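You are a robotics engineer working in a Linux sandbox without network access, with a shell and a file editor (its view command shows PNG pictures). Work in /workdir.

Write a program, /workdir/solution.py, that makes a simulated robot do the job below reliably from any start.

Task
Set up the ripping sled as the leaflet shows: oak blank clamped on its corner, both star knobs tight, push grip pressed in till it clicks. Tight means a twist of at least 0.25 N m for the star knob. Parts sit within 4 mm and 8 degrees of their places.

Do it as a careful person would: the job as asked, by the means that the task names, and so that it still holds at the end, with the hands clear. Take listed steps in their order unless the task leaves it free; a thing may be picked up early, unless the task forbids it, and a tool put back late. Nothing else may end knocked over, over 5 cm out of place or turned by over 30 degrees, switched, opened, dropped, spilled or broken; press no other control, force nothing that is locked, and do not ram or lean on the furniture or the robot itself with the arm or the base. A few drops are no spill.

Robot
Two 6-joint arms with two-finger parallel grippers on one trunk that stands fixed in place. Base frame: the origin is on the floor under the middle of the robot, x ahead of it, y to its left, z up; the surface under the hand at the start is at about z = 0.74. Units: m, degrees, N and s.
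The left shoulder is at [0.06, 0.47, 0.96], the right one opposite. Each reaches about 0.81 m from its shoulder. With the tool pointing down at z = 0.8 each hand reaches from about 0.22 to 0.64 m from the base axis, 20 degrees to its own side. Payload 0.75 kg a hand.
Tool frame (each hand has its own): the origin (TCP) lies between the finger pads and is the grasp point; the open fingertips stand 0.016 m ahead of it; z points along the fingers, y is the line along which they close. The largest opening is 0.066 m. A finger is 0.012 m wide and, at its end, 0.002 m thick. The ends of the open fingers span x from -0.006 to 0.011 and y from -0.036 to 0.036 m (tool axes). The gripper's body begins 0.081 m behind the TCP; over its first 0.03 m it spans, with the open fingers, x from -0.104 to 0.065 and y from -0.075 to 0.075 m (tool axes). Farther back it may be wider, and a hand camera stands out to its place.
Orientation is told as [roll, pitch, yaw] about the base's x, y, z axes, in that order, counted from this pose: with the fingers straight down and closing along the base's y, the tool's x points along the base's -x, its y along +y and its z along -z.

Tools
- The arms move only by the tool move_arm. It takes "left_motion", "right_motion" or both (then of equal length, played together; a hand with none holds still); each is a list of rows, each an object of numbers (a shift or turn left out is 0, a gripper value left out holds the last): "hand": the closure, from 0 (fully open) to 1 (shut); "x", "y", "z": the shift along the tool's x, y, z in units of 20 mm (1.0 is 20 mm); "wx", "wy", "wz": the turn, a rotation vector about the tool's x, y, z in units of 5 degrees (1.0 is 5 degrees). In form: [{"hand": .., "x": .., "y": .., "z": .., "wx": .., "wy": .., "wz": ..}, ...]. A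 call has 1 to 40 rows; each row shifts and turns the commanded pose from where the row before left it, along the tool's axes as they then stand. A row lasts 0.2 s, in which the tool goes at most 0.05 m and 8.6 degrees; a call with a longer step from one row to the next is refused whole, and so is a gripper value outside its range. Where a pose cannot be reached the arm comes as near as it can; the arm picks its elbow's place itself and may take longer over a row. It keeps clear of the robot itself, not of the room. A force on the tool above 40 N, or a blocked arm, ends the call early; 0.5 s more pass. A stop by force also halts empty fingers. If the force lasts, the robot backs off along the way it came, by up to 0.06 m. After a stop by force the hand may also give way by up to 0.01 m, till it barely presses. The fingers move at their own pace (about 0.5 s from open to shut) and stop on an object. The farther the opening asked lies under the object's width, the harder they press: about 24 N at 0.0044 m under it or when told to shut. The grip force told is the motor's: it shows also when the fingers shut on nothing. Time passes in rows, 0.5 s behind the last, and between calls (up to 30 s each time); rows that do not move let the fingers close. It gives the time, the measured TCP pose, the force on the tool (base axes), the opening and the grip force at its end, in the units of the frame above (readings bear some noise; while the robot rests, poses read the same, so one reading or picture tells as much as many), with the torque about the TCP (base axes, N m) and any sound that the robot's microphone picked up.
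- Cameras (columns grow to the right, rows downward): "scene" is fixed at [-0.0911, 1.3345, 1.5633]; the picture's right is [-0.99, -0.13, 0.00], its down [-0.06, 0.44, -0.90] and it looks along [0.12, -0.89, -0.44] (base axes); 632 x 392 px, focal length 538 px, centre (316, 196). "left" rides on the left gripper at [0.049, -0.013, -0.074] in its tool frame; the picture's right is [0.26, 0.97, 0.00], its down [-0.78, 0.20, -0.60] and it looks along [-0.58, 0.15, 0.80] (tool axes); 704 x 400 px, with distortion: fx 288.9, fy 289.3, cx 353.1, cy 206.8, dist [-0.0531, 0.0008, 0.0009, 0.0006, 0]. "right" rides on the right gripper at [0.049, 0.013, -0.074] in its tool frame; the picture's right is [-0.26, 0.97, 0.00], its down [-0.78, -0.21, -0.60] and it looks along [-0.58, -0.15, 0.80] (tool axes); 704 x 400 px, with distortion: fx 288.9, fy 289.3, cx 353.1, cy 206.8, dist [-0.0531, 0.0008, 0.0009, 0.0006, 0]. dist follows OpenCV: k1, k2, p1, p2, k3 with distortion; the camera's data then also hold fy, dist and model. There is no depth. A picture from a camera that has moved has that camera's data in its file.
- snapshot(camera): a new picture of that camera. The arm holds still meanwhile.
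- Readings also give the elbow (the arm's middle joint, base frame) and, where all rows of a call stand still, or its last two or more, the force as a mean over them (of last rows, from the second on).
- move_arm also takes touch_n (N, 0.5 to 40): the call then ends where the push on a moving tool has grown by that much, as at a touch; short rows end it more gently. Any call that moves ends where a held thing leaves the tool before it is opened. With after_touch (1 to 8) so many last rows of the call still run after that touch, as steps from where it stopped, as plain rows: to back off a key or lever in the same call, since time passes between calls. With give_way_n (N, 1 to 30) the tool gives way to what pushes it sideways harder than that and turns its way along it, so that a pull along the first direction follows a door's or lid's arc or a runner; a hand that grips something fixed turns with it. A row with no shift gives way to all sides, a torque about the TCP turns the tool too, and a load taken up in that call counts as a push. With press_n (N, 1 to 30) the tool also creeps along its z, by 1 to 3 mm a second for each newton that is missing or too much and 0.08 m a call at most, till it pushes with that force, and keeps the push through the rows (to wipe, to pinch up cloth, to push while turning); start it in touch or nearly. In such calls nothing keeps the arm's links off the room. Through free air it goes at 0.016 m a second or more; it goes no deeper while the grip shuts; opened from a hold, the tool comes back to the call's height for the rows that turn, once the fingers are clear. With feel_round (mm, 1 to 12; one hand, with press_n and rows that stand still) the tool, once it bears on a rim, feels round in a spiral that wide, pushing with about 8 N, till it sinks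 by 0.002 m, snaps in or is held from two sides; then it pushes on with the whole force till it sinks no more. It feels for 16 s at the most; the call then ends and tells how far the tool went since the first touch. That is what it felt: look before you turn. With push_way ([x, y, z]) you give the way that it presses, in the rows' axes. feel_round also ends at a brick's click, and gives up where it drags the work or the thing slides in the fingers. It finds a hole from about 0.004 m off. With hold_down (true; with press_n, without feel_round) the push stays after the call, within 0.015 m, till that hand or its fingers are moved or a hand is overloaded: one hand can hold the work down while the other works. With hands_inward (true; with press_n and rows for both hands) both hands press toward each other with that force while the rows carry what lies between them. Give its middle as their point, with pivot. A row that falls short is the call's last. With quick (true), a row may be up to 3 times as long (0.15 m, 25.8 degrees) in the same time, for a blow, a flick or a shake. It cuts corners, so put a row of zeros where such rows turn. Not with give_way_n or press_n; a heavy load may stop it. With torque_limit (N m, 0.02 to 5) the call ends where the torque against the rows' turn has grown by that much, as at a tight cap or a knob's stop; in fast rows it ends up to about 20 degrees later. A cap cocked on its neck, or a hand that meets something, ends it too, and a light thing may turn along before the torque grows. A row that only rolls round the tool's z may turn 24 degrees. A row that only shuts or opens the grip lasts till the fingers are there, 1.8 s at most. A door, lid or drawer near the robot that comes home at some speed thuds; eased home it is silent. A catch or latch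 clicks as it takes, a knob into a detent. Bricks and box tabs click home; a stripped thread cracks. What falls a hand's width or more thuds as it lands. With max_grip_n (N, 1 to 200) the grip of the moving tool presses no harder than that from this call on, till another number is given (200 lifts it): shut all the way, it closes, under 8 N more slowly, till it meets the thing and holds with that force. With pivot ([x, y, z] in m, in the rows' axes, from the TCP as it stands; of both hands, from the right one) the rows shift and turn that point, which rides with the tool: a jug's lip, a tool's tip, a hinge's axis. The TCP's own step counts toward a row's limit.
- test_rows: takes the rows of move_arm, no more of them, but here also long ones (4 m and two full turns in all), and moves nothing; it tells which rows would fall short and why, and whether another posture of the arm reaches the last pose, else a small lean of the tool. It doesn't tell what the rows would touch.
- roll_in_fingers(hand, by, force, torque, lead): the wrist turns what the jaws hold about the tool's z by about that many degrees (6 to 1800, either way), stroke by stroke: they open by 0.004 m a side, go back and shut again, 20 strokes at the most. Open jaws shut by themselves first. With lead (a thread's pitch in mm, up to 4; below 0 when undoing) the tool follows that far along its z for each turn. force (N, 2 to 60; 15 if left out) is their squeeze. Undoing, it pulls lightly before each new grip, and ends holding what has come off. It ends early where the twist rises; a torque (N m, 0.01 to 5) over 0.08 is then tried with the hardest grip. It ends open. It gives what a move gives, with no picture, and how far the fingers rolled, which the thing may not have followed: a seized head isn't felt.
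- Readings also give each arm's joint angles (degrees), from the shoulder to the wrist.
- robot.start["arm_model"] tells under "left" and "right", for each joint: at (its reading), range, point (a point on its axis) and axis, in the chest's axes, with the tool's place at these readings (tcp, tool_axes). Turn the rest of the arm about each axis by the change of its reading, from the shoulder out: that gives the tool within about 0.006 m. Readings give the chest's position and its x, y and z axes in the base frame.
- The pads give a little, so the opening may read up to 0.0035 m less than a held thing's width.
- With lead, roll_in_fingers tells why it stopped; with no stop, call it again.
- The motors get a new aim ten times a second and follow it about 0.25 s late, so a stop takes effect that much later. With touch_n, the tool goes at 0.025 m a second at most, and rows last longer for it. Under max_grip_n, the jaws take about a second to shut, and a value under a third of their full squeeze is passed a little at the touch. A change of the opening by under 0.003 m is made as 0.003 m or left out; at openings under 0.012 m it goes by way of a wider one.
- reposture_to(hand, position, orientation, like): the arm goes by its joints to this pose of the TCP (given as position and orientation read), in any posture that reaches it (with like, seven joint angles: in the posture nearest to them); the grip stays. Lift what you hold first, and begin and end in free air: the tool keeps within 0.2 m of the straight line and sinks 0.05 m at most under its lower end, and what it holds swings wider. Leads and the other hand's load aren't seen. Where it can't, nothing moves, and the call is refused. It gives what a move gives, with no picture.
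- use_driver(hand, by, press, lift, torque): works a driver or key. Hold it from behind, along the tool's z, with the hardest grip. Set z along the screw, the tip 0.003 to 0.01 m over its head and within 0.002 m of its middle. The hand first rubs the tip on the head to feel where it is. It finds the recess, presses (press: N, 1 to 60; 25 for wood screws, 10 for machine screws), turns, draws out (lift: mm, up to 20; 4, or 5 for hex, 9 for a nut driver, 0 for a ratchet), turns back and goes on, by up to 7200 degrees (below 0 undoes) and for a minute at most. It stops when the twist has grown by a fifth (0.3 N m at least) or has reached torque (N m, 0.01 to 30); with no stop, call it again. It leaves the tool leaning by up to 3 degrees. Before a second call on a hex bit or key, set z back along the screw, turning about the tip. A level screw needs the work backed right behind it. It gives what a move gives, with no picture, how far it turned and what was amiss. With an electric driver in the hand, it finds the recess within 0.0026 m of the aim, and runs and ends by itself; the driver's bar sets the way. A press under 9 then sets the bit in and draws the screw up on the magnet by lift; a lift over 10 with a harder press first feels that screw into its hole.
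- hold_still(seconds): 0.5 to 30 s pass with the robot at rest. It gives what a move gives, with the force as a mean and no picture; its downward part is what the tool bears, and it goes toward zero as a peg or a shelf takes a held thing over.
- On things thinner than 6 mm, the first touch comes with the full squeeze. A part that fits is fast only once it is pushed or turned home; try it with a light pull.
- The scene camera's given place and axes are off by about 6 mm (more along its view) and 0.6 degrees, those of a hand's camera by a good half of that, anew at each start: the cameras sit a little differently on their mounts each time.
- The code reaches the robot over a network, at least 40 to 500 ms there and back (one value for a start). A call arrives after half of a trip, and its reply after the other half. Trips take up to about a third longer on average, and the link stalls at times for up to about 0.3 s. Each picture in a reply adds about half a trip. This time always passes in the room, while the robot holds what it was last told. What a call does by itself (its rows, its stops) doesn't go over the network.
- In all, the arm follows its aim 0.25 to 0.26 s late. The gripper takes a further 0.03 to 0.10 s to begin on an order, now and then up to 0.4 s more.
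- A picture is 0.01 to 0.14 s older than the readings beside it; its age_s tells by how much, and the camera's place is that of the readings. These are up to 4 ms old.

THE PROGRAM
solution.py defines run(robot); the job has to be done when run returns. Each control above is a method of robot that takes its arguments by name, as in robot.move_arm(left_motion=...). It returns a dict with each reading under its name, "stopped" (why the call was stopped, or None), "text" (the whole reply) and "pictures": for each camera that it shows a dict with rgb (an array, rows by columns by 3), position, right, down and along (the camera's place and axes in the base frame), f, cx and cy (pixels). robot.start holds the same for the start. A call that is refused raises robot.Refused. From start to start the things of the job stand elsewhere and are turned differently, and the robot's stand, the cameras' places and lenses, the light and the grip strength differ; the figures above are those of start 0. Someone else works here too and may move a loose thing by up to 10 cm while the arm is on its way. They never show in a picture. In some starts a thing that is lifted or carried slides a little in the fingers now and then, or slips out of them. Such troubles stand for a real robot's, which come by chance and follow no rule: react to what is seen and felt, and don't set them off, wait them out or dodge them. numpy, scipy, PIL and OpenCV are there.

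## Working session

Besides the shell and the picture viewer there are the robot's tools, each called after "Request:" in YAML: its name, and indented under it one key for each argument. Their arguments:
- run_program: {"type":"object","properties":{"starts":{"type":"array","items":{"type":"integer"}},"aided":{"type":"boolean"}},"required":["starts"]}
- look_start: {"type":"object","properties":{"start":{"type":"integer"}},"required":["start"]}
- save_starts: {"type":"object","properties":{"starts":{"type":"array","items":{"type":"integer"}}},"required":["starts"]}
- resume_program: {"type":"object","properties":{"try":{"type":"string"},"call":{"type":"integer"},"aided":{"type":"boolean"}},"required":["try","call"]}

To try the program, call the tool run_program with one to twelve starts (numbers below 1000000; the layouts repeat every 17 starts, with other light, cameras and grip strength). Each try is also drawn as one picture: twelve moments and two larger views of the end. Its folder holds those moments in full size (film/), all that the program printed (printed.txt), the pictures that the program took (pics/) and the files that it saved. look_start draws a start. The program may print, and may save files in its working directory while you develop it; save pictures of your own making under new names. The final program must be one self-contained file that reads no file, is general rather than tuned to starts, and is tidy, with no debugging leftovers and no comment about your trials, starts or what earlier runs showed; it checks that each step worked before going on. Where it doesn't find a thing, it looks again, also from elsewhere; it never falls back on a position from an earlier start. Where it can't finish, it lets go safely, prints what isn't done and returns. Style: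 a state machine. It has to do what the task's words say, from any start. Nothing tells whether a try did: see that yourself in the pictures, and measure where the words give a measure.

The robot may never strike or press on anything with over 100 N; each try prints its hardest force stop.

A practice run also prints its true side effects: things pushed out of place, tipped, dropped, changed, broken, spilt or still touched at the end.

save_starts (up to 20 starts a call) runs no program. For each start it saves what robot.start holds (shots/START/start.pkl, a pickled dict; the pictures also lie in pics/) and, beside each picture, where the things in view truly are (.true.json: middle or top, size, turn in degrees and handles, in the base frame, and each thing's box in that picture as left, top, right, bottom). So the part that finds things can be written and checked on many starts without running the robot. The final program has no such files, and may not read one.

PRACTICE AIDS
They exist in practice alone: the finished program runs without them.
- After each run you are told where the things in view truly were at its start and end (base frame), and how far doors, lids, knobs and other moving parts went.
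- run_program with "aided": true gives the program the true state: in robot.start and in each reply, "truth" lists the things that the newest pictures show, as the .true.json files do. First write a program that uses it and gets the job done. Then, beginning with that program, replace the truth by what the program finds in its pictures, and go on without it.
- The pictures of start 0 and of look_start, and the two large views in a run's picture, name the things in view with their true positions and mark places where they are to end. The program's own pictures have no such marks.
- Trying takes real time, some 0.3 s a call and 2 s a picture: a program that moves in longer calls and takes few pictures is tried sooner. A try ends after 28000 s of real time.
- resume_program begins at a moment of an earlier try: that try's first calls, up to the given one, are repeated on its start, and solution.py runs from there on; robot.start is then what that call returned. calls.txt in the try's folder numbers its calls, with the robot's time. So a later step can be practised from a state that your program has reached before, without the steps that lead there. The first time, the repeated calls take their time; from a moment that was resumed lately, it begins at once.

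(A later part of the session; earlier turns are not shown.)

```bash
cd /workdir && cat src/e_parts.py
```

```text
from d_hand import *


# ---------------------------------------------------------------- the kit, in millimetres

def mm(*values):
    return np.array(values, float) * MM


def box_shape(size_x, size_y, height, x=0.0, cavities=(), spacing=1.5):
    shape = Shape(spacing * MM)
    outline = rectangle(*mm(size_x, size_y, x))
    shape.cage(outline, 0, height * MM)
    shape.solid(prism_planes(outline, 0, height * MM), cavities)
    return shape


def sled_shape():
    """The origin is the middle of the plate's top; the holes for posts and grip are on its +x side."""
    shape, cavities = Shape(3 * MM), []
    plate = rectangle(*mm(129, 300))
    shape.loop(plate, 0)
    shape.circle(*mm(6.05, 0, 38, 0))
    for side in (-1, 1):
        for size_x, size_y, y, depth in ((49.3, 37.3, 70, 8), (31.2, 17.2, 129, 14)):
            pocket = rectangle(*mm(size_x, size_y, -32, side * y))
            shape.loop(pocket, 0)
            shape.loop(pocket, -depth * MM)
            cavities.append(prism_planes(pocket, -depth * MM, 0.01))
        stud = mm(10, side * 70)
        shape.circle(*mm(6.25, 0, 44, side * 70))
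        shape.lathe([mm(3.95, 40), mm(3.95, 74)], *stud)
        shape.circle(*mm(3.1, 76), *stud)
        shape.solid(prism_planes(polygon(3.95 * MM, *stud), 0, 75.5 * MM))
    shape.solid(prism_planes(plate, -18 * MM, 0), cavities)
    return shape


def vee_shape():
    shape = Shape(1.5 * MM)
    profile = mm((-24, 0), (24, 0), (24, 29.8), (14, 29.8), (0, 15.8), (-14, 29.8), (-24, 29.8))
    for (x, z), (x0, z0) in zip(profile, np.roll(profile, 1, 0)):
        shape.line((x, -18 * MM, z), (x, 18 * MM, z))
        for y in mm(-18, 18):
            shape.line((x, y, z), (x0, y, z0))
    groove = np.array([[1, 0, -1, -15.8 * MM], [-1, 0, -1, -15.8 * MM]]) / math.sqrt(2)
    shape.solid(prism_planes(rectangle(*mm(48, 36)), 0, 29.8 * MM), [groove])
    return shape


def post_shape():
    shape = Shape(1.2 * MM)
    shape.rod(*mm(5.7, 0, 13))
    shape.rod(*mm(11, 13, 62))
    shape.lathe(mm((3.95, 62), (3.95, 73)))
    shape.circle(*mm(3.95, 62))
    shape.circle(*mm(2.55, 74.8))
    shape.solid(prism_planes(polygon(3.95 * MM), *mm(62, 74)))
    return shape


def grip_shape():
    shape = Shape(1.2 * MM)
    profile = mm((12.2, 12.8), (11.4, 19), (9.4, 24), (9.3, 37), (10.8, 44), (14.3, 50), (16.6, 55), (17.4, 60),
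                 (17.2, 65), (16.4, 69), (14.5, 72), (9.6, 75.3), (4, 77.3))
    shape.rod(*mm(5.95, 0, 12.8))
    shape.circle(*profile[0])
    shape.lathe(profile)
    for radius, z0, z1 in ((11.6, 12.8, 18), (9, 18, 74), (13.8, 50, 71.5), (16.2, 55, 68.5)):
        shape.solid(prism_planes(polygon(radius * MM), *mm(z0, z1)))
    return shape


def bar_shape():
    """The origin lies under the stud's hole; the hole for the heel post's pin is on its +x side."""
    shape = box_shape(100.3, 23.8, 15.9, -4)
    for x in (0, 34):
        shape.circle(*mm(4.95, 15.9, x))
    return shape


def washer_shape():
    shape = Shape(1.0 * MM)
    shape.circle(*mm(12.1, 2))
    shape.circle(*mm(4.5, 2))
    shape.solid(prism_planes(polygon(11.8 * MM), 0, 1.8 * MM))
    return shape


def knob_shape():
    """A lobe points along x."""
    shape = Shape(1.2 * MM)
    angle = np.arange(96) * 2 * math.pi / 96
    for mean, z in ((16.75, 23), (18.3, 12.8)):
        radius = mean + 1.57 * np.cos(6 * angle)
        rim = np.c_[radius * np.cos(angle), radius * np.sin(angle), np.full(96, z)] * MM
        shape.add(rim, unit(np.roll(rim, -1, 0) - np.roll(rim, 1, 0)))
    shape.circle(*mm(6.4, 23))
    shape.circle(*mm(4.4, 23))
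    shape.rod(*mm(9.7, 0, 12.8))
    shape.solid(prism_planes(polygon(19 * MM, sides=6), *mm(13.3, 22.8)))
    return shape


def blank_shape():
    """The origin is the blank's middle; it is long along y."""
    shape = Shape(2.5 * MM)
    outline = rectangle(*mm(29.2, 238.3))
    shape.cage(outline, *mm(-14.6, 14.6))
    shape.solid(prism_planes(outline, *mm(-14.6, 14.6)))
    return shape


def rack_shape():
    shape = box_shape(176, 36, 18, spacing=2.5)
    for x in (-65, 65):
        shape.circle(*mm(6.5, 18, x))
    return shape


def rail_shape():
    """The holder of the washers: a flat foot with a ridge along it."""
    shape = box_shape(90, 40, 4, spacing=2)
    ridge = rectangle(*mm(90, 8))
    shape.loop(ridge, 12 * MM)
    shape.solid(prism_planes(ridge, 0, 12 * MM))
    return shape


def rest(height, about_x=0, about_y=0):
    return frame(rot_y(about_y * DEG) @ rot_x(about_x * DEG), (0, 0, height * MM))


class Kind:
    """One kind of thing.

    tint: its log red and log blue against green, beside the table's; rests: the ways it can lie, the usual one
    first; turns: how many turns about its z leave it the same; flips: the same for turns about its x or y;
    pinches: where the fingers may take it: the point between the pads, their axis, the width there, a demerit;
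    leans: it may well lie askew; rim: the fingers can take it all round, though it doesn't look the same.
    """

    def __init__(self, name, shape, tint, rests, turns, flips=(1, 1), pinches=(), count=1, leans=False, rim=False):
        self.name, self.shape, self.tint, self.rests, self.turns = name, shape, tint, rests, turns
        self.pinches, self.count, self.leans, self.round = pinches, count, leans, turns > 12
        self.cloud = shape.cloud()
        self.middle = np.round((self.cloud.min(0) + self.cloud.max(0)) / 2, 5)
        self.radius = float(np.linalg.norm(self.cloud - self.middle, axis=1).max())
        self.alike = np.array([shift(*self.middle) @ frame(rot_z(a) @ rot_y(b) @ rot_x(c)) @ shift(*-self.middle)
                               for a in circle(turns) for b in circle(flips[1]) for c in circle(flips[0])])
        self.as_good = np.array([frame(rot_z(a)) for a in circle(24)]) if rim else self.alike

    def lying(self, pose):
        """The number of the rest that this pose comes nearest to."""
        return int(np.argmax([((way @ self.alike)[:, 2, :3] @ pose[2, :3]).max() for way in self.rests]))


SLED = Kind("sled", sled_shape(), (0.12, -0.27), [rest(21)], 1)
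RACK = Kind("rack", rack_shape(), (0.16, -0.26), [rest(0)], 2)
RAIL = Kind("washer rail", rail_shape(), (0.17, -0.28), [rest(0)], 2)
VEE = Kind("vee block", vee_shape(), (0.28, -0.21), [rest(0), rest(24, 0, 90), rest(18, 90), rest(29.8, 180)], 2,
           count=2, pinches=[((0, 0, 15), "y", 36, 0), ((15, 0, 19), "y", 36, 2), ((0, 0, 17), "x", 48, 0.3)])
STOP = Kind("end stop", box_shape(29.4, 15.4, 51.7), (0.74, -0.23), [rest(0), rest(7.7, 90), rest(14.7, 0, 90)], 2, (2, 1),
            count=2, pinches=[((0, 0, z), axis, width, (z - 26) / 20) for z in (26, 35, 44) for axis, width in (("y", 16), ("x", 30))])
GRIP = Kind("push grip", grip_shape(), (0.28, -0.2), [rest(10.1, 0, 83)], 24,
            leans=True, pinches=[((0, 0, 21), "y", 21.6, 0), ((0, 0, 29), "y", 18.8, 0), ((0, 0, 61), "y", 34.8, 1)])
POST = Kind("heel post", post_shape(), (0.23, -0.33), [rest(0), rest(11, 0, 90)], 24,
            count=2, pinches=[((0, 0, z), "y", 22, (z - 28) / 20) for z in (28, 40, 52)])
BLANK = Kind("blank", blank_shape(), (0.21, -0.38), [rest(15)], 2, (1, 4),
             pinches=[((0, y, 0), "x", 30, y / 12) for y in (0, 22)])
BAR = Kind("clamp bar", bar_shape(), (0.7, -0.07), [rest(0), rest(54.2, 0, -90), rest(11.9, 90)], 1, (2, 1),
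           count=2, pinches=[((x, 0, 8.5), "y", 24, abs(x) / 25) for x in (0, 17, -22)] + [((-20, 0, 8), "z", 16, 2)])
WASHER = Kind("washer", washer_shape(), None, [rest(0), rest(5, 0, 38)], 24,
              count=2, leans=True, pinches=[((0, 0, z), "y", 24, (z - 2.5) ** 2 / 2.5) for z in (1.5, 3, 5.2, 6.2, 7.2)])
KNOB = Kind("star knob", knob_shape(), (0, 0), [rest(0), rest(8.4, 0, 60), rest(19, 0, 90), rest(23, 180)], 6,
            count=2, rim=True, pinches=[((0, 0, 18), "y", 38.5, 0), ((0, 0, 15.5), "y", 38.5, 3)])
KINDS = [RACK, RAIL, BLANK, BAR, VEE, STOP, POST, GRIP, KNOB, WASHER]
```

```bash
cd /workdir && cat src/h_find.py
```

```text
from g_space import *


# ---------------------------------------------------------------- finding things

NO_MATCH = Match(np.eye(4), np.zeros((6, 6)), 0.0, 0)


def best(matches):
    return max(matches, key=lambda match: match.merit, default=NO_MATCH)


class Thing:
    """A thing on the table, in a hand, or in its seat on the sled."""

    def __init__(self, kind, pose, carrier=None):
        self.kind = kind
        self.place(pose, carrier)

    def place(self, pose, carrier=None, snug=False):
        """It is at this pose, and from now on rides with the carrier, if any; a snug one can't move on it."""
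        self.carrier, self.local, self.snug = carrier, inv(carrier.pose()) @ pose if carrier else pose, snug

    @property
    def pose(self):
        return self.carrier.pose() @ self.local if self.carrier else self.local

    @property
    def middle(self):
        return apply(self.pose, self.kind.middle)


def bodies(things, but=None):
    return [(thing.kind.shape, thing.pose) for thing in things if thing is not but]


def likeness(view, tint):
    """How much each pixel has this tint; no tint at all stands for black."""
    colour = view.colour()
    off = np.linalg.norm(colour[..., :2] - np.float32(tint), axis=2) / (0.045 + 0.14 * norm(tint))
    return np.exp(-0.5 * off ** 2) * (1 if any(tint) else np.clip(-colour[..., 2] / 0.25 - 0.4, 0, 1))


def from_above(sight, image, height):
    """The image laid on a level plane, cell by cell; zero where it doesn't reach."""
    x, y = Space.X[::4, ::4], Space.Y[::4, ::4]
    seen = apply(inv(sight.camera), np.stack([x, y, np.full(x.shape, height)], -1))
    covered = (seen[..., 2] > 0.55 * np.hypot(seen[..., 0], seen[..., 1])) & (np.linalg.norm(seen, axis=2) < 0.62)
    at = np.dstack([sight.view.pixels(seen), covered]).astype(np.float32)
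    at = cv2.warpAffine(at, np.array([[4.0, 0, 0], [0, 4, 0]]), Space.X.shape[::-1])
    return cv2.remap(image, np.where(at[..., 2:] > 0.999, at[..., :2], np.float32(-9)), None, cv2.INTER_NEAREST)


def colour_seeds(kind, way, sights, floor, taken, count):
    """The places on the table where the pictures show the most of this kind's colour within its footprint."""
    middle, level = apply(way, kind.middle), floor + np.median(apply(way, kind.cloud)[:, 2])
    total = sum(from_above(sight, np.float32(np.dstack([likeness(sight.view, kind.tint) * sight.view.free,
                                                        sight.view.free])), level) for sight in sights)
    plan = total[..., 0] / (total[..., 1] + 0.4 + len(sights) / 12) * ~taken
    footprint = (apply(way, kind.cloud) - middle)[:, :2]
    half = int(kind.radius / Space.CELL) + 6
    yaws, responses = np.arange(0, 180, 6 if kind.radius > 0.045 else 30) * DEG, []
    for yaw in yaws:
        inside = np.zeros((2 * half + 1,) * 2, np.float32)
        corners = np.rint((footprint @ rot_z(yaw)[:2, :2].T)[:, ::-1] / Space.CELL + half).astype(np.int32)
        cv2.fillConvexPoly(inside, cv2.convexHull(corners), 1)
        around = cv2.dilate(inside, np.ones((9, 9))) - inside
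        responses.append(cv2.filter2D(plan, -1, inside / inside.sum() - 0.7 * around / around.sum()))
    best, seeds = np.max(responses, 0), []
    while len(seeds) < count and best.max() > 0.12:
        cell = np.unravel_index(best.argmax(), best.shape)
        spot = (Space.X[cell], Space.Y[cell], floor)
        seeds.append(frame(rot_z(yaws[np.argmax([response[cell] for response in responses])]), spot))
        best[np.hypot(Space.X - spot[0], Space.Y - spot[1]) < max(0.025, kind.radius / 2)] = 0
    return seeds


def nearest(sights, kind, spot, count):
    """The sights that show the most of a thing at this spot from nearest by."""
    ring = spot + np.c_[polygon(0.7 * kind.radius), np.full(12, 0.01)]
    worth = []
    for sight in sights:
        seen = apply(inv(sight.camera), ring)
        worth.append((sight.view.shows(sight.view.pixels(seen)) & (seen[:, 2] > 0.03)).mean() / norm(seen.mean(0)))
    return [sights[k] for k in np.argsort(worth)[::-1][:count] if worth[k] > 1.1]


def resting(kind, pose, across, turn, rise, lean):
    """How far a resting thing may be from a pose, in its own axes; millimetres and degrees."""
    change = adjoint(inv(pose) @ shift(*apply(pose, kind.middle)))
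    return change @ spread(across, across, rise, lean, lean, turn) @ change.T


def squared(kind, pose, table):
    """The nearest pose in which a thing rests squarely on the table, the rail or the sled; None if it is far from any."""
    way = kind.rests[kind.lying(pose)]
    ups = (way @ kind.alike)[:, 2, :3] @ pose[:3, :3].T
    up, middle = ups[ups[:, 2].argmax()], apply(pose, kind.middle)
    heights = table + apply(way, kind.middle)[2] + mm(0, 12, 21)
    height = heights[np.abs(heights - middle[2]).argmin()]
    if up[2] < math.cos(9 * DEG) or abs(height - middle[2]) > 4.5 * MM:
        return None
    return frame(rot(np.cross(up, UP)) @ pose[:3, :3], [*middle[:2], height]) @ shift(*-kind.middle)


def lay_over(kind, pose, cov, sights, others, widths=(4, 2.5, 1.5, 1, 0.8)):
    return fit([(sight.view, sight.camera, others) for sight in sights], kind.shape, pose, cov, widths)


def search(kind, way, seed, reach, sights, others, keep=2):
    """Looks for a thing that lies this way within reach of the seed, and gives its best matches."""
    sights = nearest(sights, kind, seed[:3, 3], 6)
    if not sights:
        return []
    if kind.radius > 0.045:
        yaws = [a + half for a in range(-8, 9, 4) for half in (0, 180)[:3 - kind.turns]]
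    else:
        upright = abs(way[2, 2]) > 0.99
        yaws = [0] if upright and kind.round else np.arange(0, 360 / (kind.turns if upright else 1), 12)
    steps = np.arange(-reach, reach + MM, 3 * MM)
    shifts = np.array([shift(x, y) for x in steps for y in steps])
    poses, scores = [], []
    for yaw in yaws:
        pose = seed @ frame(rot_z(yaw * DEG)) @ shift(*-apply(way, kind.middle)[:2]) @ way
        poses.append(shifts @ pose)
        scores.append(sum(scan(sight.view, kind.shape, inv(sight.camera) @ pose, inv(pose) @ poses[-1],
                               5 if norm(sight.camera[:3, 3] - seed[:3, 3]) > 0.22 else 9, 80) for sight in sights[:3]))
    return [lay_over(kind, pose, resting(kind, pose, 4, 6, *((3, 7) if kind.leans else (1, 0.3))), sights, others)
            for pose in peaks(np.concatenate(scores), np.concatenate(poses), keep, 9 * MM)]


def roam(sight, shape, pose, cov, others, reach=42):
    """Looks for the sled within so many millimetres, and some degrees, of a pose."""
    steps, heights = np.linspace(-reach, reach, 15), (-20, 0, 20) if cov[2, 2] > (3 * MM) ** 2 else (0,)
    motions = np.array([frame(rot_z(a * DEG), mm(x, y, z))
                        for a in range(-12, 13, 3) for x in steps for y in steps for z in heights])
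    scores = scan(sight.view, shape, inv(sight.camera) @ pose, motions, 13)
    return best(fit([(sight.view, sight.camera, others)], shape, pose, cov, (8, 5, 3, 2, 1.2, 0.8, 0.8), pose @ motion)
                for motion in peaks(scores, motions, 4, reach / 5 * MM))


def find_sled(sight, shape, table, cov):
    """The best match for the sled anywhere in a picture."""
    seeds = colour_seeds(SLED, SLED.rests[0], [sight], table, np.zeros(Space.X.shape, bool), 2)
    return best(roam(sight, shape, seed @ frame(rot_z(turn)) @ SLED.rests[0], cov, []) for seed in seeds for turn in circle(2))


def tinted(kind, pose, sights):
    """How much of this kind's colour the pictures show at a pose."""
    inner = apply(pose, 0.6 * kind.cloud[::5] + 0.4 * kind.middle)
    values = []
    for sight in nearest(sights, kind, apply(pose, kind.middle), 4):
        row, col, shown = sight.view.cell(sight.view.pixels(apply(inv(sight.camera), inner)))
        values += list(likeness(sight.view, kind.tint)[row[shown], col[shown]])
    return np.mean(values) if values else 0.0


def footprints(things, table, margin=0.0):
    heights = np.zeros(Space.X.shape, np.float32)
    for shape, pose in bodies(things):
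        Space.stamp(heights, shape, shift(z=-table) @ pose)
    return cv2.distanceTransform(np.uint8(heights < MM), cv2.DIST_L2, 3) * Space.CELL <= margin


def apart(kind, pose, thing):
    """Whether a thing of this kind at this pose is clear of another one's inside."""
    inner = apply(inv(thing.pose) @ pose, 0.5 * (kind.cloud[::4] + kind.middle))
    within = np.any([(inner @ planes[:, :3].T < planes[:, 3]).all(1) for planes, _ in thing.kind.shape.solids], 0)
    return within.mean() < 0.15 and (thing.kind is not kind or norm(apply(pose, kind.middle) - thing.middle) > 0.014)


def is_new(kind, pose, sights, known):
    """Whether there is room at this pose for a thing of this kind, and its colour."""
    return (all(apart(kind, pose, thing) for thing in known)
            and (kind.tint is None or tinted(kind, pose, sights) > (0.4 if any(kind.tint) else 0.15)))


def seeds_for(kind, sights, table, known, count):
    """Where to look for so many things of a kind as they are laid out: each a way to lie, a spot and the reach round it."""
    if kind is WASHER:
        return [(way, thing.pose @ shift(x, 0, 12 * MM - 1.4 * way[2, 3]), 24 * MM)
                for way in kind.rests for thing in known if thing.kind is RAIL for x in mm(-24, 24)]
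    way, taken = kind.rests[0], footprints(known, table)
    return [(way, seed, 12 * MM) for seed in colour_seeds(kind, way, sights, table, taken, count + (3 if kind.radius > 0.045 else 11))]


def find(kind, seeds, sights, known, count):
    """Up to so many things of this kind near the seeds that are not among the known ones."""
    others, found = bodies(known), []
    matches = [match for way, seed, reach in seeds for match in search(kind, way, seed, reach, sights, others)]
    for match in sorted(matches, key=lambda match: -match.merit):
        if len(found) < count and match.merit > 0.46 and is_new(kind, match.pose, sights, known + found):
            found.append(Thing(kind, match.pose))
            say("found", kind.name, match.merit, found[-1].middle / MM, "lying", kind.lying(match.pose))  #dev
    return found


def lies(kind):
    """The turns in which a thing can lie on level ground, at small steps."""
    step, turns = min(12 * DEG, 7 * MM / kind.radius), []
    for way in kind.rests[:1 if kind is WASHER else None]:
        alike = kind.turns if abs(way[2, 2]) > 0.99 else 1
        turns += [rot_z(yaw) @ way[:3, :3] for yaw in np.arange(0, (360 / alike - 4) * DEG, step)]
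    return turns


def tumbles(kind):
    """Turns of all sorts."""
    return Rotation.random(500 if kind.round else 3000, random_state=0).as_matrix()


def fallen(kind, turns, spot, reach, sights, ground, propped):
    """The likeliest poses, with their scores, of a thing that lies on the ground within reach of a spot.

    A propped thing has to lie where the ground is uneven.
    """
    steps, found = np.arange(-reach, reach + MM, 4 * MM), []
    spots = np.array([(spot[0] + x, spot[1] + y, ground.table) for x in steps for y in steps])
    sights = nearest(sights, kind, np.r_[spot[:2], ground.table], 3)
    tints = [cv2.blur(likeness(sight.view, kind.tint), (5, 5)) for sight in sights if kind.tint]
    backs = [inv(sight.camera) for sight in sights]
    for turn in turns if sights else ():
        cloud = (kind.cloud[::len(kind.cloud) // 50] - kind.middle) @ turn.T
        under = ground.heights[Space.cells(spots[:, None] + cloud)]
        middles = spots + np.outer((under - cloud[:, 2]).max(1), UP)
        middles = middles[np.ptp(ground.heights[Space.cells(spots[:, None] + 1.25 * cloud)], axis=1) > 2 * MM] if propped else middles
        if tints:
            cells = [sight.view.cell(sight.view.pixels(apply(back, middles))) for sight, back in zip(sights, backs)]
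            shares = [(tint[row, col] - (0.3 if any(kind.tint) else 0.1)) * shown for tint, (row, col, shown) in zip(tints, cells)]
            middles = middles[sum(shares) > 0]
        if len(middles):
            pose = frame(turn, middles.mean(0)) @ shift(*-kind.middle)
            motions = np.tile(np.eye(4), (len(middles), 1, 1))
            motions[:, :3, 3] = (middles - middles.mean(0)) @ turn
            scores = np.mean([scan(sight.view, kind.shape, back @ pose, motions, 5 if norm(apply(back, spot)) > 0.22 else 9, 60)
                              for sight, back in zip(sights, backs)], 0)
            found += [(scores[k], pose @ motions[k]) for k in np.argsort(-scores)[:1 + 60 // len(turns)]]
    return found


def likeliest(kind, guesses, count, lean, sights, known):
    """The matches, best first, that so many of the best guesses lead to; the thing may lean by so many degrees."""
    others, matches = bodies(known), []
    for pose in peaks(*zip(*guesses), count, 8 * MM) if guesses else ():
        near = nearest(sights, kind, apply(pose, kind.middle), 4)
        match = lay_over(kind, pose, resting(kind, pose, 4, 8, 3, lean), near, others, (6, 4, 2.5, 1.5, 1, 0.8))
        if is_new(kind, match.pose, sights, known):
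            matches.append(match)
    return sorted(matches, key=lambda match: -match.merit)


def silhouettes(sight, things):
    """The pixels that these things cover, with a margin."""
    covered = np.zeros(sight.view.free.shape, np.uint8)
    for thing in things:
        seen = apply(inv(sight.camera) @ thing.pose, thing.kind.cloud[::3])
        seen = seen[seen[:, 2] > 0.5 * np.hypot(seen[:, 0], seen[:, 1])]
        if len(seen):
            cv2.fillConvexPoly(covered, cv2.convexHull(np.rint(sight.view.pixels(seen)).astype(np.int32)), 1)
    return cv2.dilate(covered, np.ones((11, 11))) > 0


def carve(sights, table, things):
    """How high things that aren't known reach over each cell, and which cells were seen to be bare table."""
    votes = []
    for sight in sights:
        view = sight.view
        edged = cv2.GaussianBlur(cv2.dilate(view.edges()[0], cv2.getStructuringElement(cv2.MORPH_CROSS, (3, 3))), (0, 0), 1)
        marked = (np.linalg.norm(view.colour()[..., :2], axis=2) > 0.1) | (edged > 0.63)
        telling = (cv2.erode(view.free, np.ones((5, 5))) > 0) & ~silhouettes(sight, things)
        votes.append(np.uint8(np.dstack([marked & telling, ~marked & telling])))
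    heights, standing, bare = np.zeros(Space.X.shape, np.float32), True, None
    for height in np.r_[2:40:6, 40:260:15] * MM:
        marks, clears = np.moveaxis(sum(from_above(sight, vote, table + height) for sight, vote in zip(sights, votes)), 2, 0)
        standing = standing & (marks >= 2) & (marks >= 3.0 * clears)
        heights[standing] = height * 1.25 + MM
        bare = (clears >= 2) & (clears >= 3.0 * marks) if bare is None else bare
    return cv2.dilate(cv2.erode(heights, np.ones((2, 2))), np.ones((3, 3))), bare
```

```bash
cd /workdir && cat src/j_rig.py
```

```text
from i_plan import *


# ---------------------------------------------------------------- the robot at the table

TABLE = 0.74
LOOK = unit([0, -0.42, 1])
# Views for the left arm: the spot from a middle, the camera's distance, and the tool's swing, tilt and roll.
SLED_VIEWS = [(0, 0, 0.3, 0, 0, 0), (0, 0, 0.24, 30, 15, -60), (0, 0, 0.24, -30, 15, 60), (0, 0, 0.22, 0, 35, 0),
              (0, 0, 0.27, 0, 10, 100)]
TABLE_VIEWS = [(-0.18, 0.04, 0.32, 0, 0, -45), (-0.22, 0.2, 0.32, 0, -20, -20), (-0.17, 0.33, 0.32, 0, -10, 10),
               (0, 0.3, 0.32, 0, 0, 60), (0.02, 0.36, 0.32, 0, 25, 0), (0.18, 0.36, 0.32, 0, 15, 0),
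               (0.18, 0.2, 0.32, 30, 15, -30), (0.17, 0, 0.32, 0, 20, -30)]
CLOSE_VIEWS = [(0, 0, 0.18, 0, 15, -60), (0, 0, 0.18, 0, 15, 50)]
NEAR_VIEWS = [(0, 0, 0.3, 0, 0, -70), (0, 0, 0.27, 0, 10, 0), (0, 0, 0.3, 0, 0, 70)]


class Lost(Trouble):
    """A thing that isn't where it was thought to be."""

    def __init__(self, thing):
        super().__init__(f"the {thing.kind.name} isn't where it was")
        self.thing = thing


def upright(turn):
    """The tool's turn with its tilt taken out."""
    axis = np.cross(turn[:, 2], -UP)
    return rot(unit(axis) * math.atan2(norm(axis), -turn[2, 2])) @ turn


class Rig:
    """Both arms and what they know of the table: how they get about, and how they look at things."""

    def __init__(self, robot):
        self.link = Link(robot)
        self.arms = self.link.arms
        self.table, self.gauge, self.sled, self.things = TABLE, None, None, []
        self.clutter = np.full(Space.X.shape, 0.18, np.float32)
        self.bare = np.zeros(Space.X.shape, bool)
        self.remap()

    # ------------------------------------------------------------ getting about

    def chart(self, but=(), extra=()):
        standing = [thing for thing in self.things if thing.carrier not in self.arms and thing not in but]
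        return Space(self.table, self.clutter, self.bare, bodies(standing) + list(extra))

    def remap(self, *but):
        self.space = self.chart(but)

    def other(self, arm):
        return self.arms[1 - self.arms.index(arm)]

    def load(self, arm):
        return next((thing for thing in self.things if thing.carrier is arm), None)

    def hull(self, arm):
        """Points all over the gripper and what it holds."""
        load = self.load(arm)
        return np.vstack([BODY_SKIN, *on_fingers(FINGER_SKIN, arm.width if load else OPEN)]
                         + ([apply(load.local, load.kind.cloud[::5])] if load else []))

    def travel(self, arm, goal, width=None):
        """Goes to these joint readings, over all that stands in the way."""
        points, ways = self.hull(arm), []
        if width is not None:
            arm.hand = 1 - width / OPEN
        for lifts in sorted(itertools.product((0, 4, 8, 14, 22), repeat=2), key=sum):
            corners = [arm.q] + [q - [0, lift * DEG, 0, 0, 0, 0] for q, lift in zip((arm.q, goal), lifts) if lift] + [goal]
            poses = arm.pose(np.vstack([np.linspace(a, b, 3 + int(np.abs(a - b).max() / 0.04))
                                        for a, b in zip(corners, corners[1:])]))
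            height = (poses[:, 2, :3] @ points.T).min(1) + poses[:, 2, 3] - self.table
            clear = np.minimum(self.space.clear(poses, points), height - 0.06)
            along = np.r_[0, np.cumsum(np.linalg.norm(np.diff(poses[:, :3] @ [0.08, 0, 0, 1], axis=0), axis=1))]
            need = np.minimum(np.minimum(clear[0] + 0.3 * along, clear[-1] + 0.3 * (along[-1] - along)), 0.03)
            ways.append(((clear - need).min() - sum(lifts) * 0.05 * MM, corners))
            if (clear - need).min() > -3 * MM:
                break
        if max(way[0] for way in ways) < -6 * MM: say("   tight travel", max(way[0] for way in ways) / MM)  #dev
        arm.move(*max(ways, key=lambda way: way[0])[1][1:])

    def park(self, arm):
        goal = arm.joints(frame(rot_z(-0.3 * arm.sign) @ DOWN, arm.shoulder + [0.27, 0.02 * arm.sign, 0.09]))[0]
        if np.abs(goal - arm.q).max() > 0.12:
            self.travel(arm, goal)

    def use(self, arm):
        """Readies one arm for work, and gets the other out of its way."""
        self.remap()
        self.park(self.other(arm))
        arm.sync()

    def vantage(self, arm, point, distance, turn):
        """Joint readings at which the camera looks at a point from about so far, the tool turned about like this."""
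        options = np.array(list(itertools.product(range(-40, 41, 10), range(-30, 51, 10), (1, 1.2, 1.45, 1.75))))
        outward = rot_z(heading(point - arm.shoulder))
        poses = np.tile(np.eye(4), (len(options), 1, 1))
        poses[:, :3, :3] = outward @ spin(1, -options[:, 1] * DEG) @ outward.T @ spin(2, options[:, 0] * DEG) @ turn
        ahead = arm.seat[:3, 3] + distance * options[:, 2:] * (arm.seat[:3, :3] @ LOOK)
        poses[:, :3, 3] = point - (poses[:, :3, :3] @ ahead[..., None])[..., 0]
        q, spare = arm.joints(poses)
        fine = (spare > 0.01) & (arm.room(q) > 8 * DEG) & (self.space.clear(poses, self.hull(arm)) > 0.018)
        cost = (((options - [0, 0, 1]) / [20, 10, 0.12]) ** 2).sum(1)
        return q[fine][cost[fine].argmin()] if fine.any() else None

    # ------------------------------------------------------------ looking

    def look(self, arm):
        picture = self.link.call("snapshot", camera=arm.side)["pictures"][arm.side]
        LOG["pics"].append(dict(n=LOG["count"], side=arm.side, q=arm.q, w=arm.width, cam=arm.camera(), seat=arm.seat, tool=arm.pose(), truth=self.link.reply.get("truth"), tag="", items=[], things=[(t.kind.name, t.pose) for t in self.things], jpg=cv2.imencode(".jpg", np.asarray(picture["rgb"])[..., ::-1], [cv2.IMWRITE_JPEG_QUALITY, 96, cv2.IMWRITE_JPEG_SAMPLING_FACTOR, cv2.IMWRITE_JPEG_SAMPLING_FACTOR_444])[1], meta={k: v for k, v in picture.items() if k != "rgb"}))  #dev
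        return Sight(arm, picture).mask()

    def tour(self, arm, middle, views, spin_by=0):
        """Takes these views round a point, as far as the arm can."""
        sights, side = [], -arm.sign
        for x, y, distance, swing, tilt, roll in views:
            point = middle + [x, side * y, 0]
            turn = rot_z(heading(point - arm.shoulder) + side * swing * DEG) @ rot_y(-tilt * DEG) @ DOWN
            q = self.vantage(arm, point, distance, turn @ rot_z(side * (roll + spin_by) * DEG))
            if q is not None:
                self.travel(arm, q, None if self.load(arm) else OPEN)
                sights.append(self.look(arm))
        return sights

    def view(self, arm, thing, turn):
        """Pictures of a resting thing from close by: of its middle, or of both ends of a long one."""
        sights, half = [], thing.kind.cloud[:, 1].max() * thing.pose[:3, 1] * 0.8
        for point in [thing.middle + half, thing.middle - half] if thing.kind is BLANK else [thing.middle]:
            q = self.vantage(arm, point, 0.165, upright(turn))
            if q is not None:
                self.travel(arm, q, OPEN)
                sights.insert(0, self.look(arm))
        sights = sights or self.tour(arm, thing.middle, NEAR_VIEWS[1:2])
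        if not sights:
            raise Trouble(f"there is no way to look at the {thing.kind.name}")
        return sights

    def assembly(self):
        """The sled and the parts that sit snugly in it, as one shape."""
        shape = Shape()
        shape.join(SLED.shape, np.eye(4), 1)
        for thing in self.things:
            if thing.snug:
                shape.join(thing.kind.shape, thing.local, 3)
        return shape

    def lock(self, sight, reach):
        """The sled's match in a picture, within so many millimetres of its place; None if it isn't plain to see."""
        cov, shape, pose = 4 * self.gauge.doubt(sight), self.assembly(), self.sled.pose
        others = bodies([thing for thing in self.things if not thing.snug], self.sled)
        others.append((GRIPPER, self.other(sight.arm).pose()))
        match = fit([(sight.view, sight.camera, others)], shape, pose, cov, (5, 3, 2, 1.2, 0.8, 0.8))
        if reach and match.count > 20 and (match.score < 0.64 or cov[3, 3] > DEG ** 2):
            wide = roam(sight, shape, pose, cov + spread(5, 5, 0, 0, 0, 3), others, reach)
            say("   roamed", match.score, "->", wide.score, wide.count, gap(pose, wide.pose) / U6)  #dev
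            match = wide if wide.merit > max(match.merit + 0.04, 0.56) and wide.count > 80 else match
        say("   sled", match.score, match.count, gap(pose, match.pose) / U6)  #dev
        return match if match.merit > 0.54 else None

    def fix(self, sight, reach=0):
        """Corrects the sled's place and the arm's errors by a picture; gives the sled's pose as that one shows it."""
        self.gauge.loosen(0.5 * MM, 0.2 * DEG)
        match = self.lock(sight, reach)
        if match is None:
            return None
        shown("fix", (SLED, match.pose))  #dev
        moved = gap(self.sled.pose, match.pose)
        if norm(moved[:2]) > 3 * MM or abs(moved[5]) > DEG:
            self.gauge.loosen(norm(moved[:2]), abs(moved[5]))
        seen = inv(sight.camera) @ match.pose
        self.gauge.learn([(sight.arm, sight.q, seen, match.info)])
        return sight.camera @ seen

    def regain(self, arm):
        """Finds the sled again from farther off."""
        for view in NEAR_VIEWS:
            for sight in self.tour(arm, self.sled.pose[:3, 3], [view]):
                if self.fix(sight, 42) is not None:
                    return self.remap()
                match = find_sled(sight, self.assembly(), self.table, spread(20, 20, 1, 0.3, 0.3, 8))
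                if match.score > 0.58 and match.count > 150:
                    self.gauge.move(match.pose)
                    self.fix(sight)
                    return self.remap()
        raise Trouble("the sled isn't to be seen")

    def locate(self, thing, sights):
        """Sets a resting thing's pose by pictures from close by, the newest first."""
        kind, others, widths = thing.kind, bodies(self.things, thing), (6, 4, 2, 1.2, 0.8)
        square = squared(kind, thing.pose, self.table)
        prior = thing.pose if square is None else square
        shifts = np.array([shift(x, y) for x in np.arange(-9, 10, 3) * MM for y in np.arange(-9, 10, 3) * MM])
        scores = scan(sights[0].view, kind.shape, inv(sights[0].camera) @ prior, inv(prior) @ shifts @ prior, 9)
        starts, match = [prior] + peaks(scores, shifts @ prior, 2, 4 * MM), NO_MATCH
        if square is not None:
            match = best(lay_over(kind, start, resting(kind, start, 3, 4, 0.5, 0.2), sights, others, widths) for start in starts)
        if kind.leans or match.score < 0.66:
            askew = best(lay_over(kind, start, resting(kind, start, 3, 4, 3, 6), sights, others, widths)
                         for start in starts + [thing.pose])
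            say("   askew", match.score, askew.score, gap(prior, askew.pose) / U6)  #dev
            match = askew if askew.merit > match.merit + 0.04 else match
        say("   locate", kind.name, match.score, match.count, gap(prior, match.pose) / U6)  #dev
        shown("locate", (kind, match.pose))  #dev
        newest = lay_over(kind, match.pose, spread(1, 1, 1, 1, 1, 1), sights[:1], others, (1.2, 0.8))
        if match.merit < 0.45 or newest.count > 30 and newest.score < 0.3:
            raise Lost(thing)
        thing.place(match.pose, thing.carrier)

    def behold(self, thing, sight):
        """Sets a held thing's pose in the fingers by a picture."""
        kind, others, prior = thing.kind, bodies(self.things, thing), thing.pose
        pad = inv(thing.local) @ shift(*PAD)
        cov = adjoint(pad) @ spread(1.2, 0.6, 1.2, 2, 5, 2) @ adjoint(pad).T
        slides = np.array([pad @ frame(rot_y(a * DEG), mm(x, 0, z)) @ inv(pad)
                           for a in range(-36, 37, 6) for x in range(-12, 13, 3) for z in range(-9, 13, 3)])
        scores = scan(sight.view, kind.shape, inv(sight.camera) @ prior, slides, 11, 100)
        stayed, *slid = [lay_over(kind, prior @ slide, cov, [sight], others, (6, 4, 2, 1.2, 0.8, 0.8))
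                         for slide in [np.eye(4)] + peaks(scores, slides, 3, 4 * MM)]
        least = np.clip(0.58, stayed.score + 0.1, stayed.score + 0.17)
        match = best([stayed] + [match for match in slid if match.score > least and match.evidence > stayed.evidence + 10])
        say("   behold" if match is stayed else "   SLID", kind.name, match.score, match.count, gap(prior @ pad, match.pose @ pad) / U6, [round(m.score, 2) for m in [stayed] + slid])  #dev
        shown("behold", (kind, match.pose))  #dev
        if match.merit > 0.42:
            thing.place(match.pose, thing.carrier)

    def witness(self, thing, goal):
        """Sets a long held thing's pose by the other hand's picture of its end and the sled, which it hides from its own."""
        holder, arm, reach = thing.carrier, self.other(thing.carrier), thing.kind.cloud[:, 1].max()
        end = min(apply(goal, [(0, reach, 0), (0, -reach, 0)]), key=lambda point: norm(point - arm.shoulder))
        hand = [(GRIPPER, holder.pose())]
        self.space = self.chart(extra=hand + [(thing.kind.shape, thing.pose)])
        arm.sync()
        for sight in self.tour(arm, end, [(0, 0, 0.18, 0, 0, -45)]):
            sled = self.fix(sight, 21)
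            if sled is None:
                self.regain(arm)
                break
            match = best(lay_over(thing.kind, thing.pose @ shift(y=y), spread(2, 3, 2, 1.5, 2, 1.5), [sight],
                                  bodies(self.things, thing) + hand, (6, 4, 2, 1.2, 0.8, 0.8)) for y in mm(0, -5, 5, -10, 10))
            say("   witness", match.score, match.count, gap(thing.pose, match.pose) / U6, "z", (match.pose - thing.pose)[:3, 3] / MM)  #dev
            shown("witness", (thing.kind, match.pose))  #dev
            if match.merit > 0.5:
                thing.place(self.sled.pose @ inv(sled) @ match.pose, holder)
        self.remap()

    def observe(self, thing, seated):
        """Looks at a held part and its seat, which is given in the sled's frame; gives the seat as the hand will find it."""
        sight, sled = self.look(thing.carrier), None
        self.behold(thing, sight)
        if thing.kind is BLANK:
            self.witness(thing, self.sled.pose @ seated)
        else:
            sled = self.fix(sight, 9)
        return (self.sled.pose if sled is None else sled) @ seated

    def is_seated(self, arm, thing, seated):
        """Looks at a part that was let go in its seat, which is given in the sled's frame, and notes where it truly is."""
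        self.use(arm)
        kind, sights = thing.kind, self.view(arm, thing, arm.pose()[:3, :3])
        if self.fix(sights[0], 21) is None:
            self.regain(arm)
        for again in (False, True):
            sights = sights + self.tour(arm, thing.middle, CLOSE_VIEWS) if again else sights
            goal, others = self.sled.pose @ seated, bodies(self.things, thing)
            snug = lay_over(kind, goal, resting(kind, goal, 0.7, 2, 0.3, 0.5), sights, others, (3, 2, 1.2, 0.8))
            free = best(lay_over(kind, start, spread(2, 2, 2, 4, 4, 4), sights, others, (6, 4, 2, 1.2, 0.8))
                        for start in (goal, thing.pose, shift(z=8 * MM) @ goal))
            say("   SEATED?", kind.name, snug.score, snug.count, gap(goal, snug.pose) / U6, "free", free.score, gap(goal, free.pose) / U6)  #dev
            shown("seated", (kind, (snug if snug.merit > free.merit - 0.1 else free).pose))  #dev
            for match in (snug, free):
                off = gap(goal, match.pose)
                if match.merit > max(0.42, free.merit - 0.1) and norm(off[:3]) < 3.2 * MM and norm(off[3:]) < 7 * DEG:
                    thing.place(match.pose, self.gauge, kind in (VEE, STOP, GRIP, POST, BLANK))
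                    return True
            if free.merit > (0.45 if again else max(0.58, snug.merit + 0.22)):
                thing.place(free.pose)
                return False
        raise Lost(thing)

    # ------------------------------------------------------------ looking round

    def overview(self, arm):
        """A picture that shows the sled, and the sled's pose in it."""
        for x, y in ((0.48, 0), (0.45, 0.15), (0.45, -0.15), (0.6, 0), (0.35, 0)):
            for sight in self.tour(arm, np.array([x, y, self.table]), [(0, 0, 0.39, 0, 0, -45)]):
                match = find_sled(sight, SLED.shape, self.table, spread(20, 20, 15, 4, 4, 8))
                if match.score > 0.66 and match.count > 250:
                    return sight, match.pose
        raise Trouble("the sled isn't to be seen")

    def calibrate(self):
        """Finds the sled, and from views of it, how far the arms and their cameras are from their readings."""
        sightings, taken = [], []
        for arm in self.arms:
            self.use(arm)
            first, pose = self.overview(arm)
            if arm is self.arms[0]:
                level = frame(rot_z(heading(pose[:3, 0])), [*pose[:2, 3], self.table]) @ SLED.rests[0]
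                self.gauge = Gauge(self.arms, level)
                self.sled = Thing(SLED, level, self.gauge)
                self.things = [self.sled]
                self.clutter[np.hypot(Space.X - level[0, 3], Space.Y - level[1, 3]) < 0.33] = 0.1
                self.remap()
            sights = [first] + self.tour(arm, self.sled.pose[:3, 3], SLED_VIEWS)
            arm.seat, score = find_mount([sight.unmask().view for sight in sights[:3]], arm.width, arm.seat)
            say("mount", arm.side, score)  #dev
            count = 0
            for sight in sights:
                match = self.lock(sight.mask(), 42)
                if match and match.score > 0.68 and match.count > 60:
                    sightings.append((arm, sight.q, inv(sight.camera) @ match.pose, match.info))
                    self.gauge.learn(sightings, afresh=True)
                    count += 1
            if count < 3 or score < 0.55:
                raise Trouble(f"the {arm.side} camera couldn't be set by the sled")
            taken += sights + self.tour(arm, self.sled.pose[:3, 3], TABLE_VIEWS)
        for sight in taken:
            match = self.lock(sight, 0) if all(sight.q is not q for _, q, _, _ in sightings) else None
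            if match and match.score > 0.72 and match.count > 150:
                sightings.append((sight.arm, sight.q, inv(sight.camera) @ match.pose, match.info))
        self.gauge.learn(sightings, afresh=True)
        self.gauge.anchor()
        self.table = (self.sled.pose @ inv(SLED.rests[0]))[2, 3]
        say("errors", [arm.errors[5:11] / DEG for arm in self.arms], "sled", self.sled.pose[:3, 3] / MM)  #dev
        return taken

    def lacking(self, kind):
        return kind.count - sum(thing.kind is kind for thing in self.things)

    def take_stock(self, sights):
        """Adds the things that these pictures show on the table and that aren't known yet."""
        for kind in KINDS:
            seeds = seeds_for(kind, sights, self.table, self.things, self.lacking(kind))
            self.things += find(kind, seeds, sights, self.things, self.lacking(kind))

    def map_table(self, sights):
        """Notes what else stands on the table, and the bare table among the kit."""
        heights, bare = carve(sights, self.table, self.things)
        self.clutter = heights * ~(footprints(self.things, self.table, 0.012) & (heights < 0.03))
        among = np.zeros(heights.shape, np.uint8)
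        corners = np.argwhere(footprints(self.things, self.table, 0.008))[:, ::-1].astype(np.int32)
        cv2.fillConvexPoly(among, cv2.convexHull(corners), 1)
        self.bare = (bare | footprints(self.things[1:], self.table, 0.012)) & (cv2.dilate(among, np.ones((13, 13))) > 0)
        self.remap()

    def ground(self):
        """The table with the known things on it."""
        return Space(self.table, np.zeros_like(self.clutter), self.bare, bodies(self.things))

    def suspects(self, kind, spot, reach, sights):
        """The places within so far of a spot where the pictures hint at a thing of this kind, the likeliest first."""
        ground, turns, guesses, places = self.ground(), lies(kind), [], []
        for x, y in itertools.product(np.arange(-12, 13) * 0.1, repeat=2):
            tile = spot + [x, y, 0]
            if math.hypot(x, y) <= reach and tile[0] > PLATFORM[0] and min(norm(tile - arm.shoulder) for arm in self.arms) < 0.86:
                guesses += fallen(kind, turns, tile, 48 * MM, sights, ground, False)

        def promise(match):
            middle = apply(match.pose, kind.middle)
            return match.merit - 0.4 * min(norm(middle - spot), 0.3) - 0.1 * (self.clutter[Space.cells(middle)] > 0)

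        for match in sorted(likeliest(kind, guesses, 40, 7, sights, self.things), key=promise, reverse=True):
            middle = apply(match.pose, kind.middle)
            if match.merit > 0.42 and all(norm(middle - place) > 0.025 for place in places):
                say("   suspect", match.merit, middle / MM, "lying", kind.lying(match.pose))  #dev
                places.append(middle)
        return places

    def examine(self, kind, spot, reach, least):
        """Looks from close by for a thing of this kind within so far of a spot, however it lies; tells if it is there."""
        arm = min(self.arms, key=lambda arm: norm(arm.shoulder - spot))
        self.use(arm)
        sights = self.tour(arm, spot, [(0, 0, 0.15 + kind.radius, 0, 10, roll) for roll in (-75, 0, 75)])
        ground, match = self.ground(), NO_MATCH
        for turns, propped in ((lies(kind), False), (tumbles(kind), True)):
            if match.merit < 0.64:
                guesses = fallen(kind, turns, spot, reach, sights, ground, propped)
                match = best([match] + likeliest(kind, guesses, 40 if propped else 12, 10 if propped else 5, sights, self.things))
                say("   examined", propped, match.merit, apply(match.pose, kind.middle) / MM, "lying", kind.lying(match.pose), "up", match.pose[2, :3])  #dev
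        if sights: shown("examine", (kind, match.pose))  #dev
        if match.merit > least:
            self.things.append(Thing(kind, match.pose))
            self.clutter[footprints(self.things[-1:], self.table, 0.015)] = 0
        return match.merit > least

    def seek(self, kind, spot, rounds):
        """Looks for a missing thing round the spot where it was last, and then all over the table; less choosy each round."""
        sights, seen, least, sled = [], [], max(0.56 - 0.04 * rounds, 0.46), self.sled.pose[:3, 3]
        spot = np.r_[(sled if spot is None else spot)[:2], self.table]
        near, far = sorted(self.arms, key=lambda arm: norm(arm.shoulder - spot))
        for arms, point, views, reach in (([near], spot, NEAR_VIEWS, 0.15), ([far], spot, NEAR_VIEWS, 0.45),
                                          ([near, far], sled, TABLE_VIEWS, 1.2)):
            for arm in arms:
                self.use(arm)
                sights += self.tour(arm, point, views, (0, 35, -35)[rounds % 3])
            places = [place for place in self.suspects(kind, spot, reach, sights)
                      if all(norm(place - other) > 0.025 for other in seen)][:4 if point is sled else 2]
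            if any(self.examine(kind, place, 28 * MM, least) for place in places):
                return True
            if not seen and self.examine(kind, spot, 72 * MM, least):
                return True
            seen += places + [spot]
        return False
```

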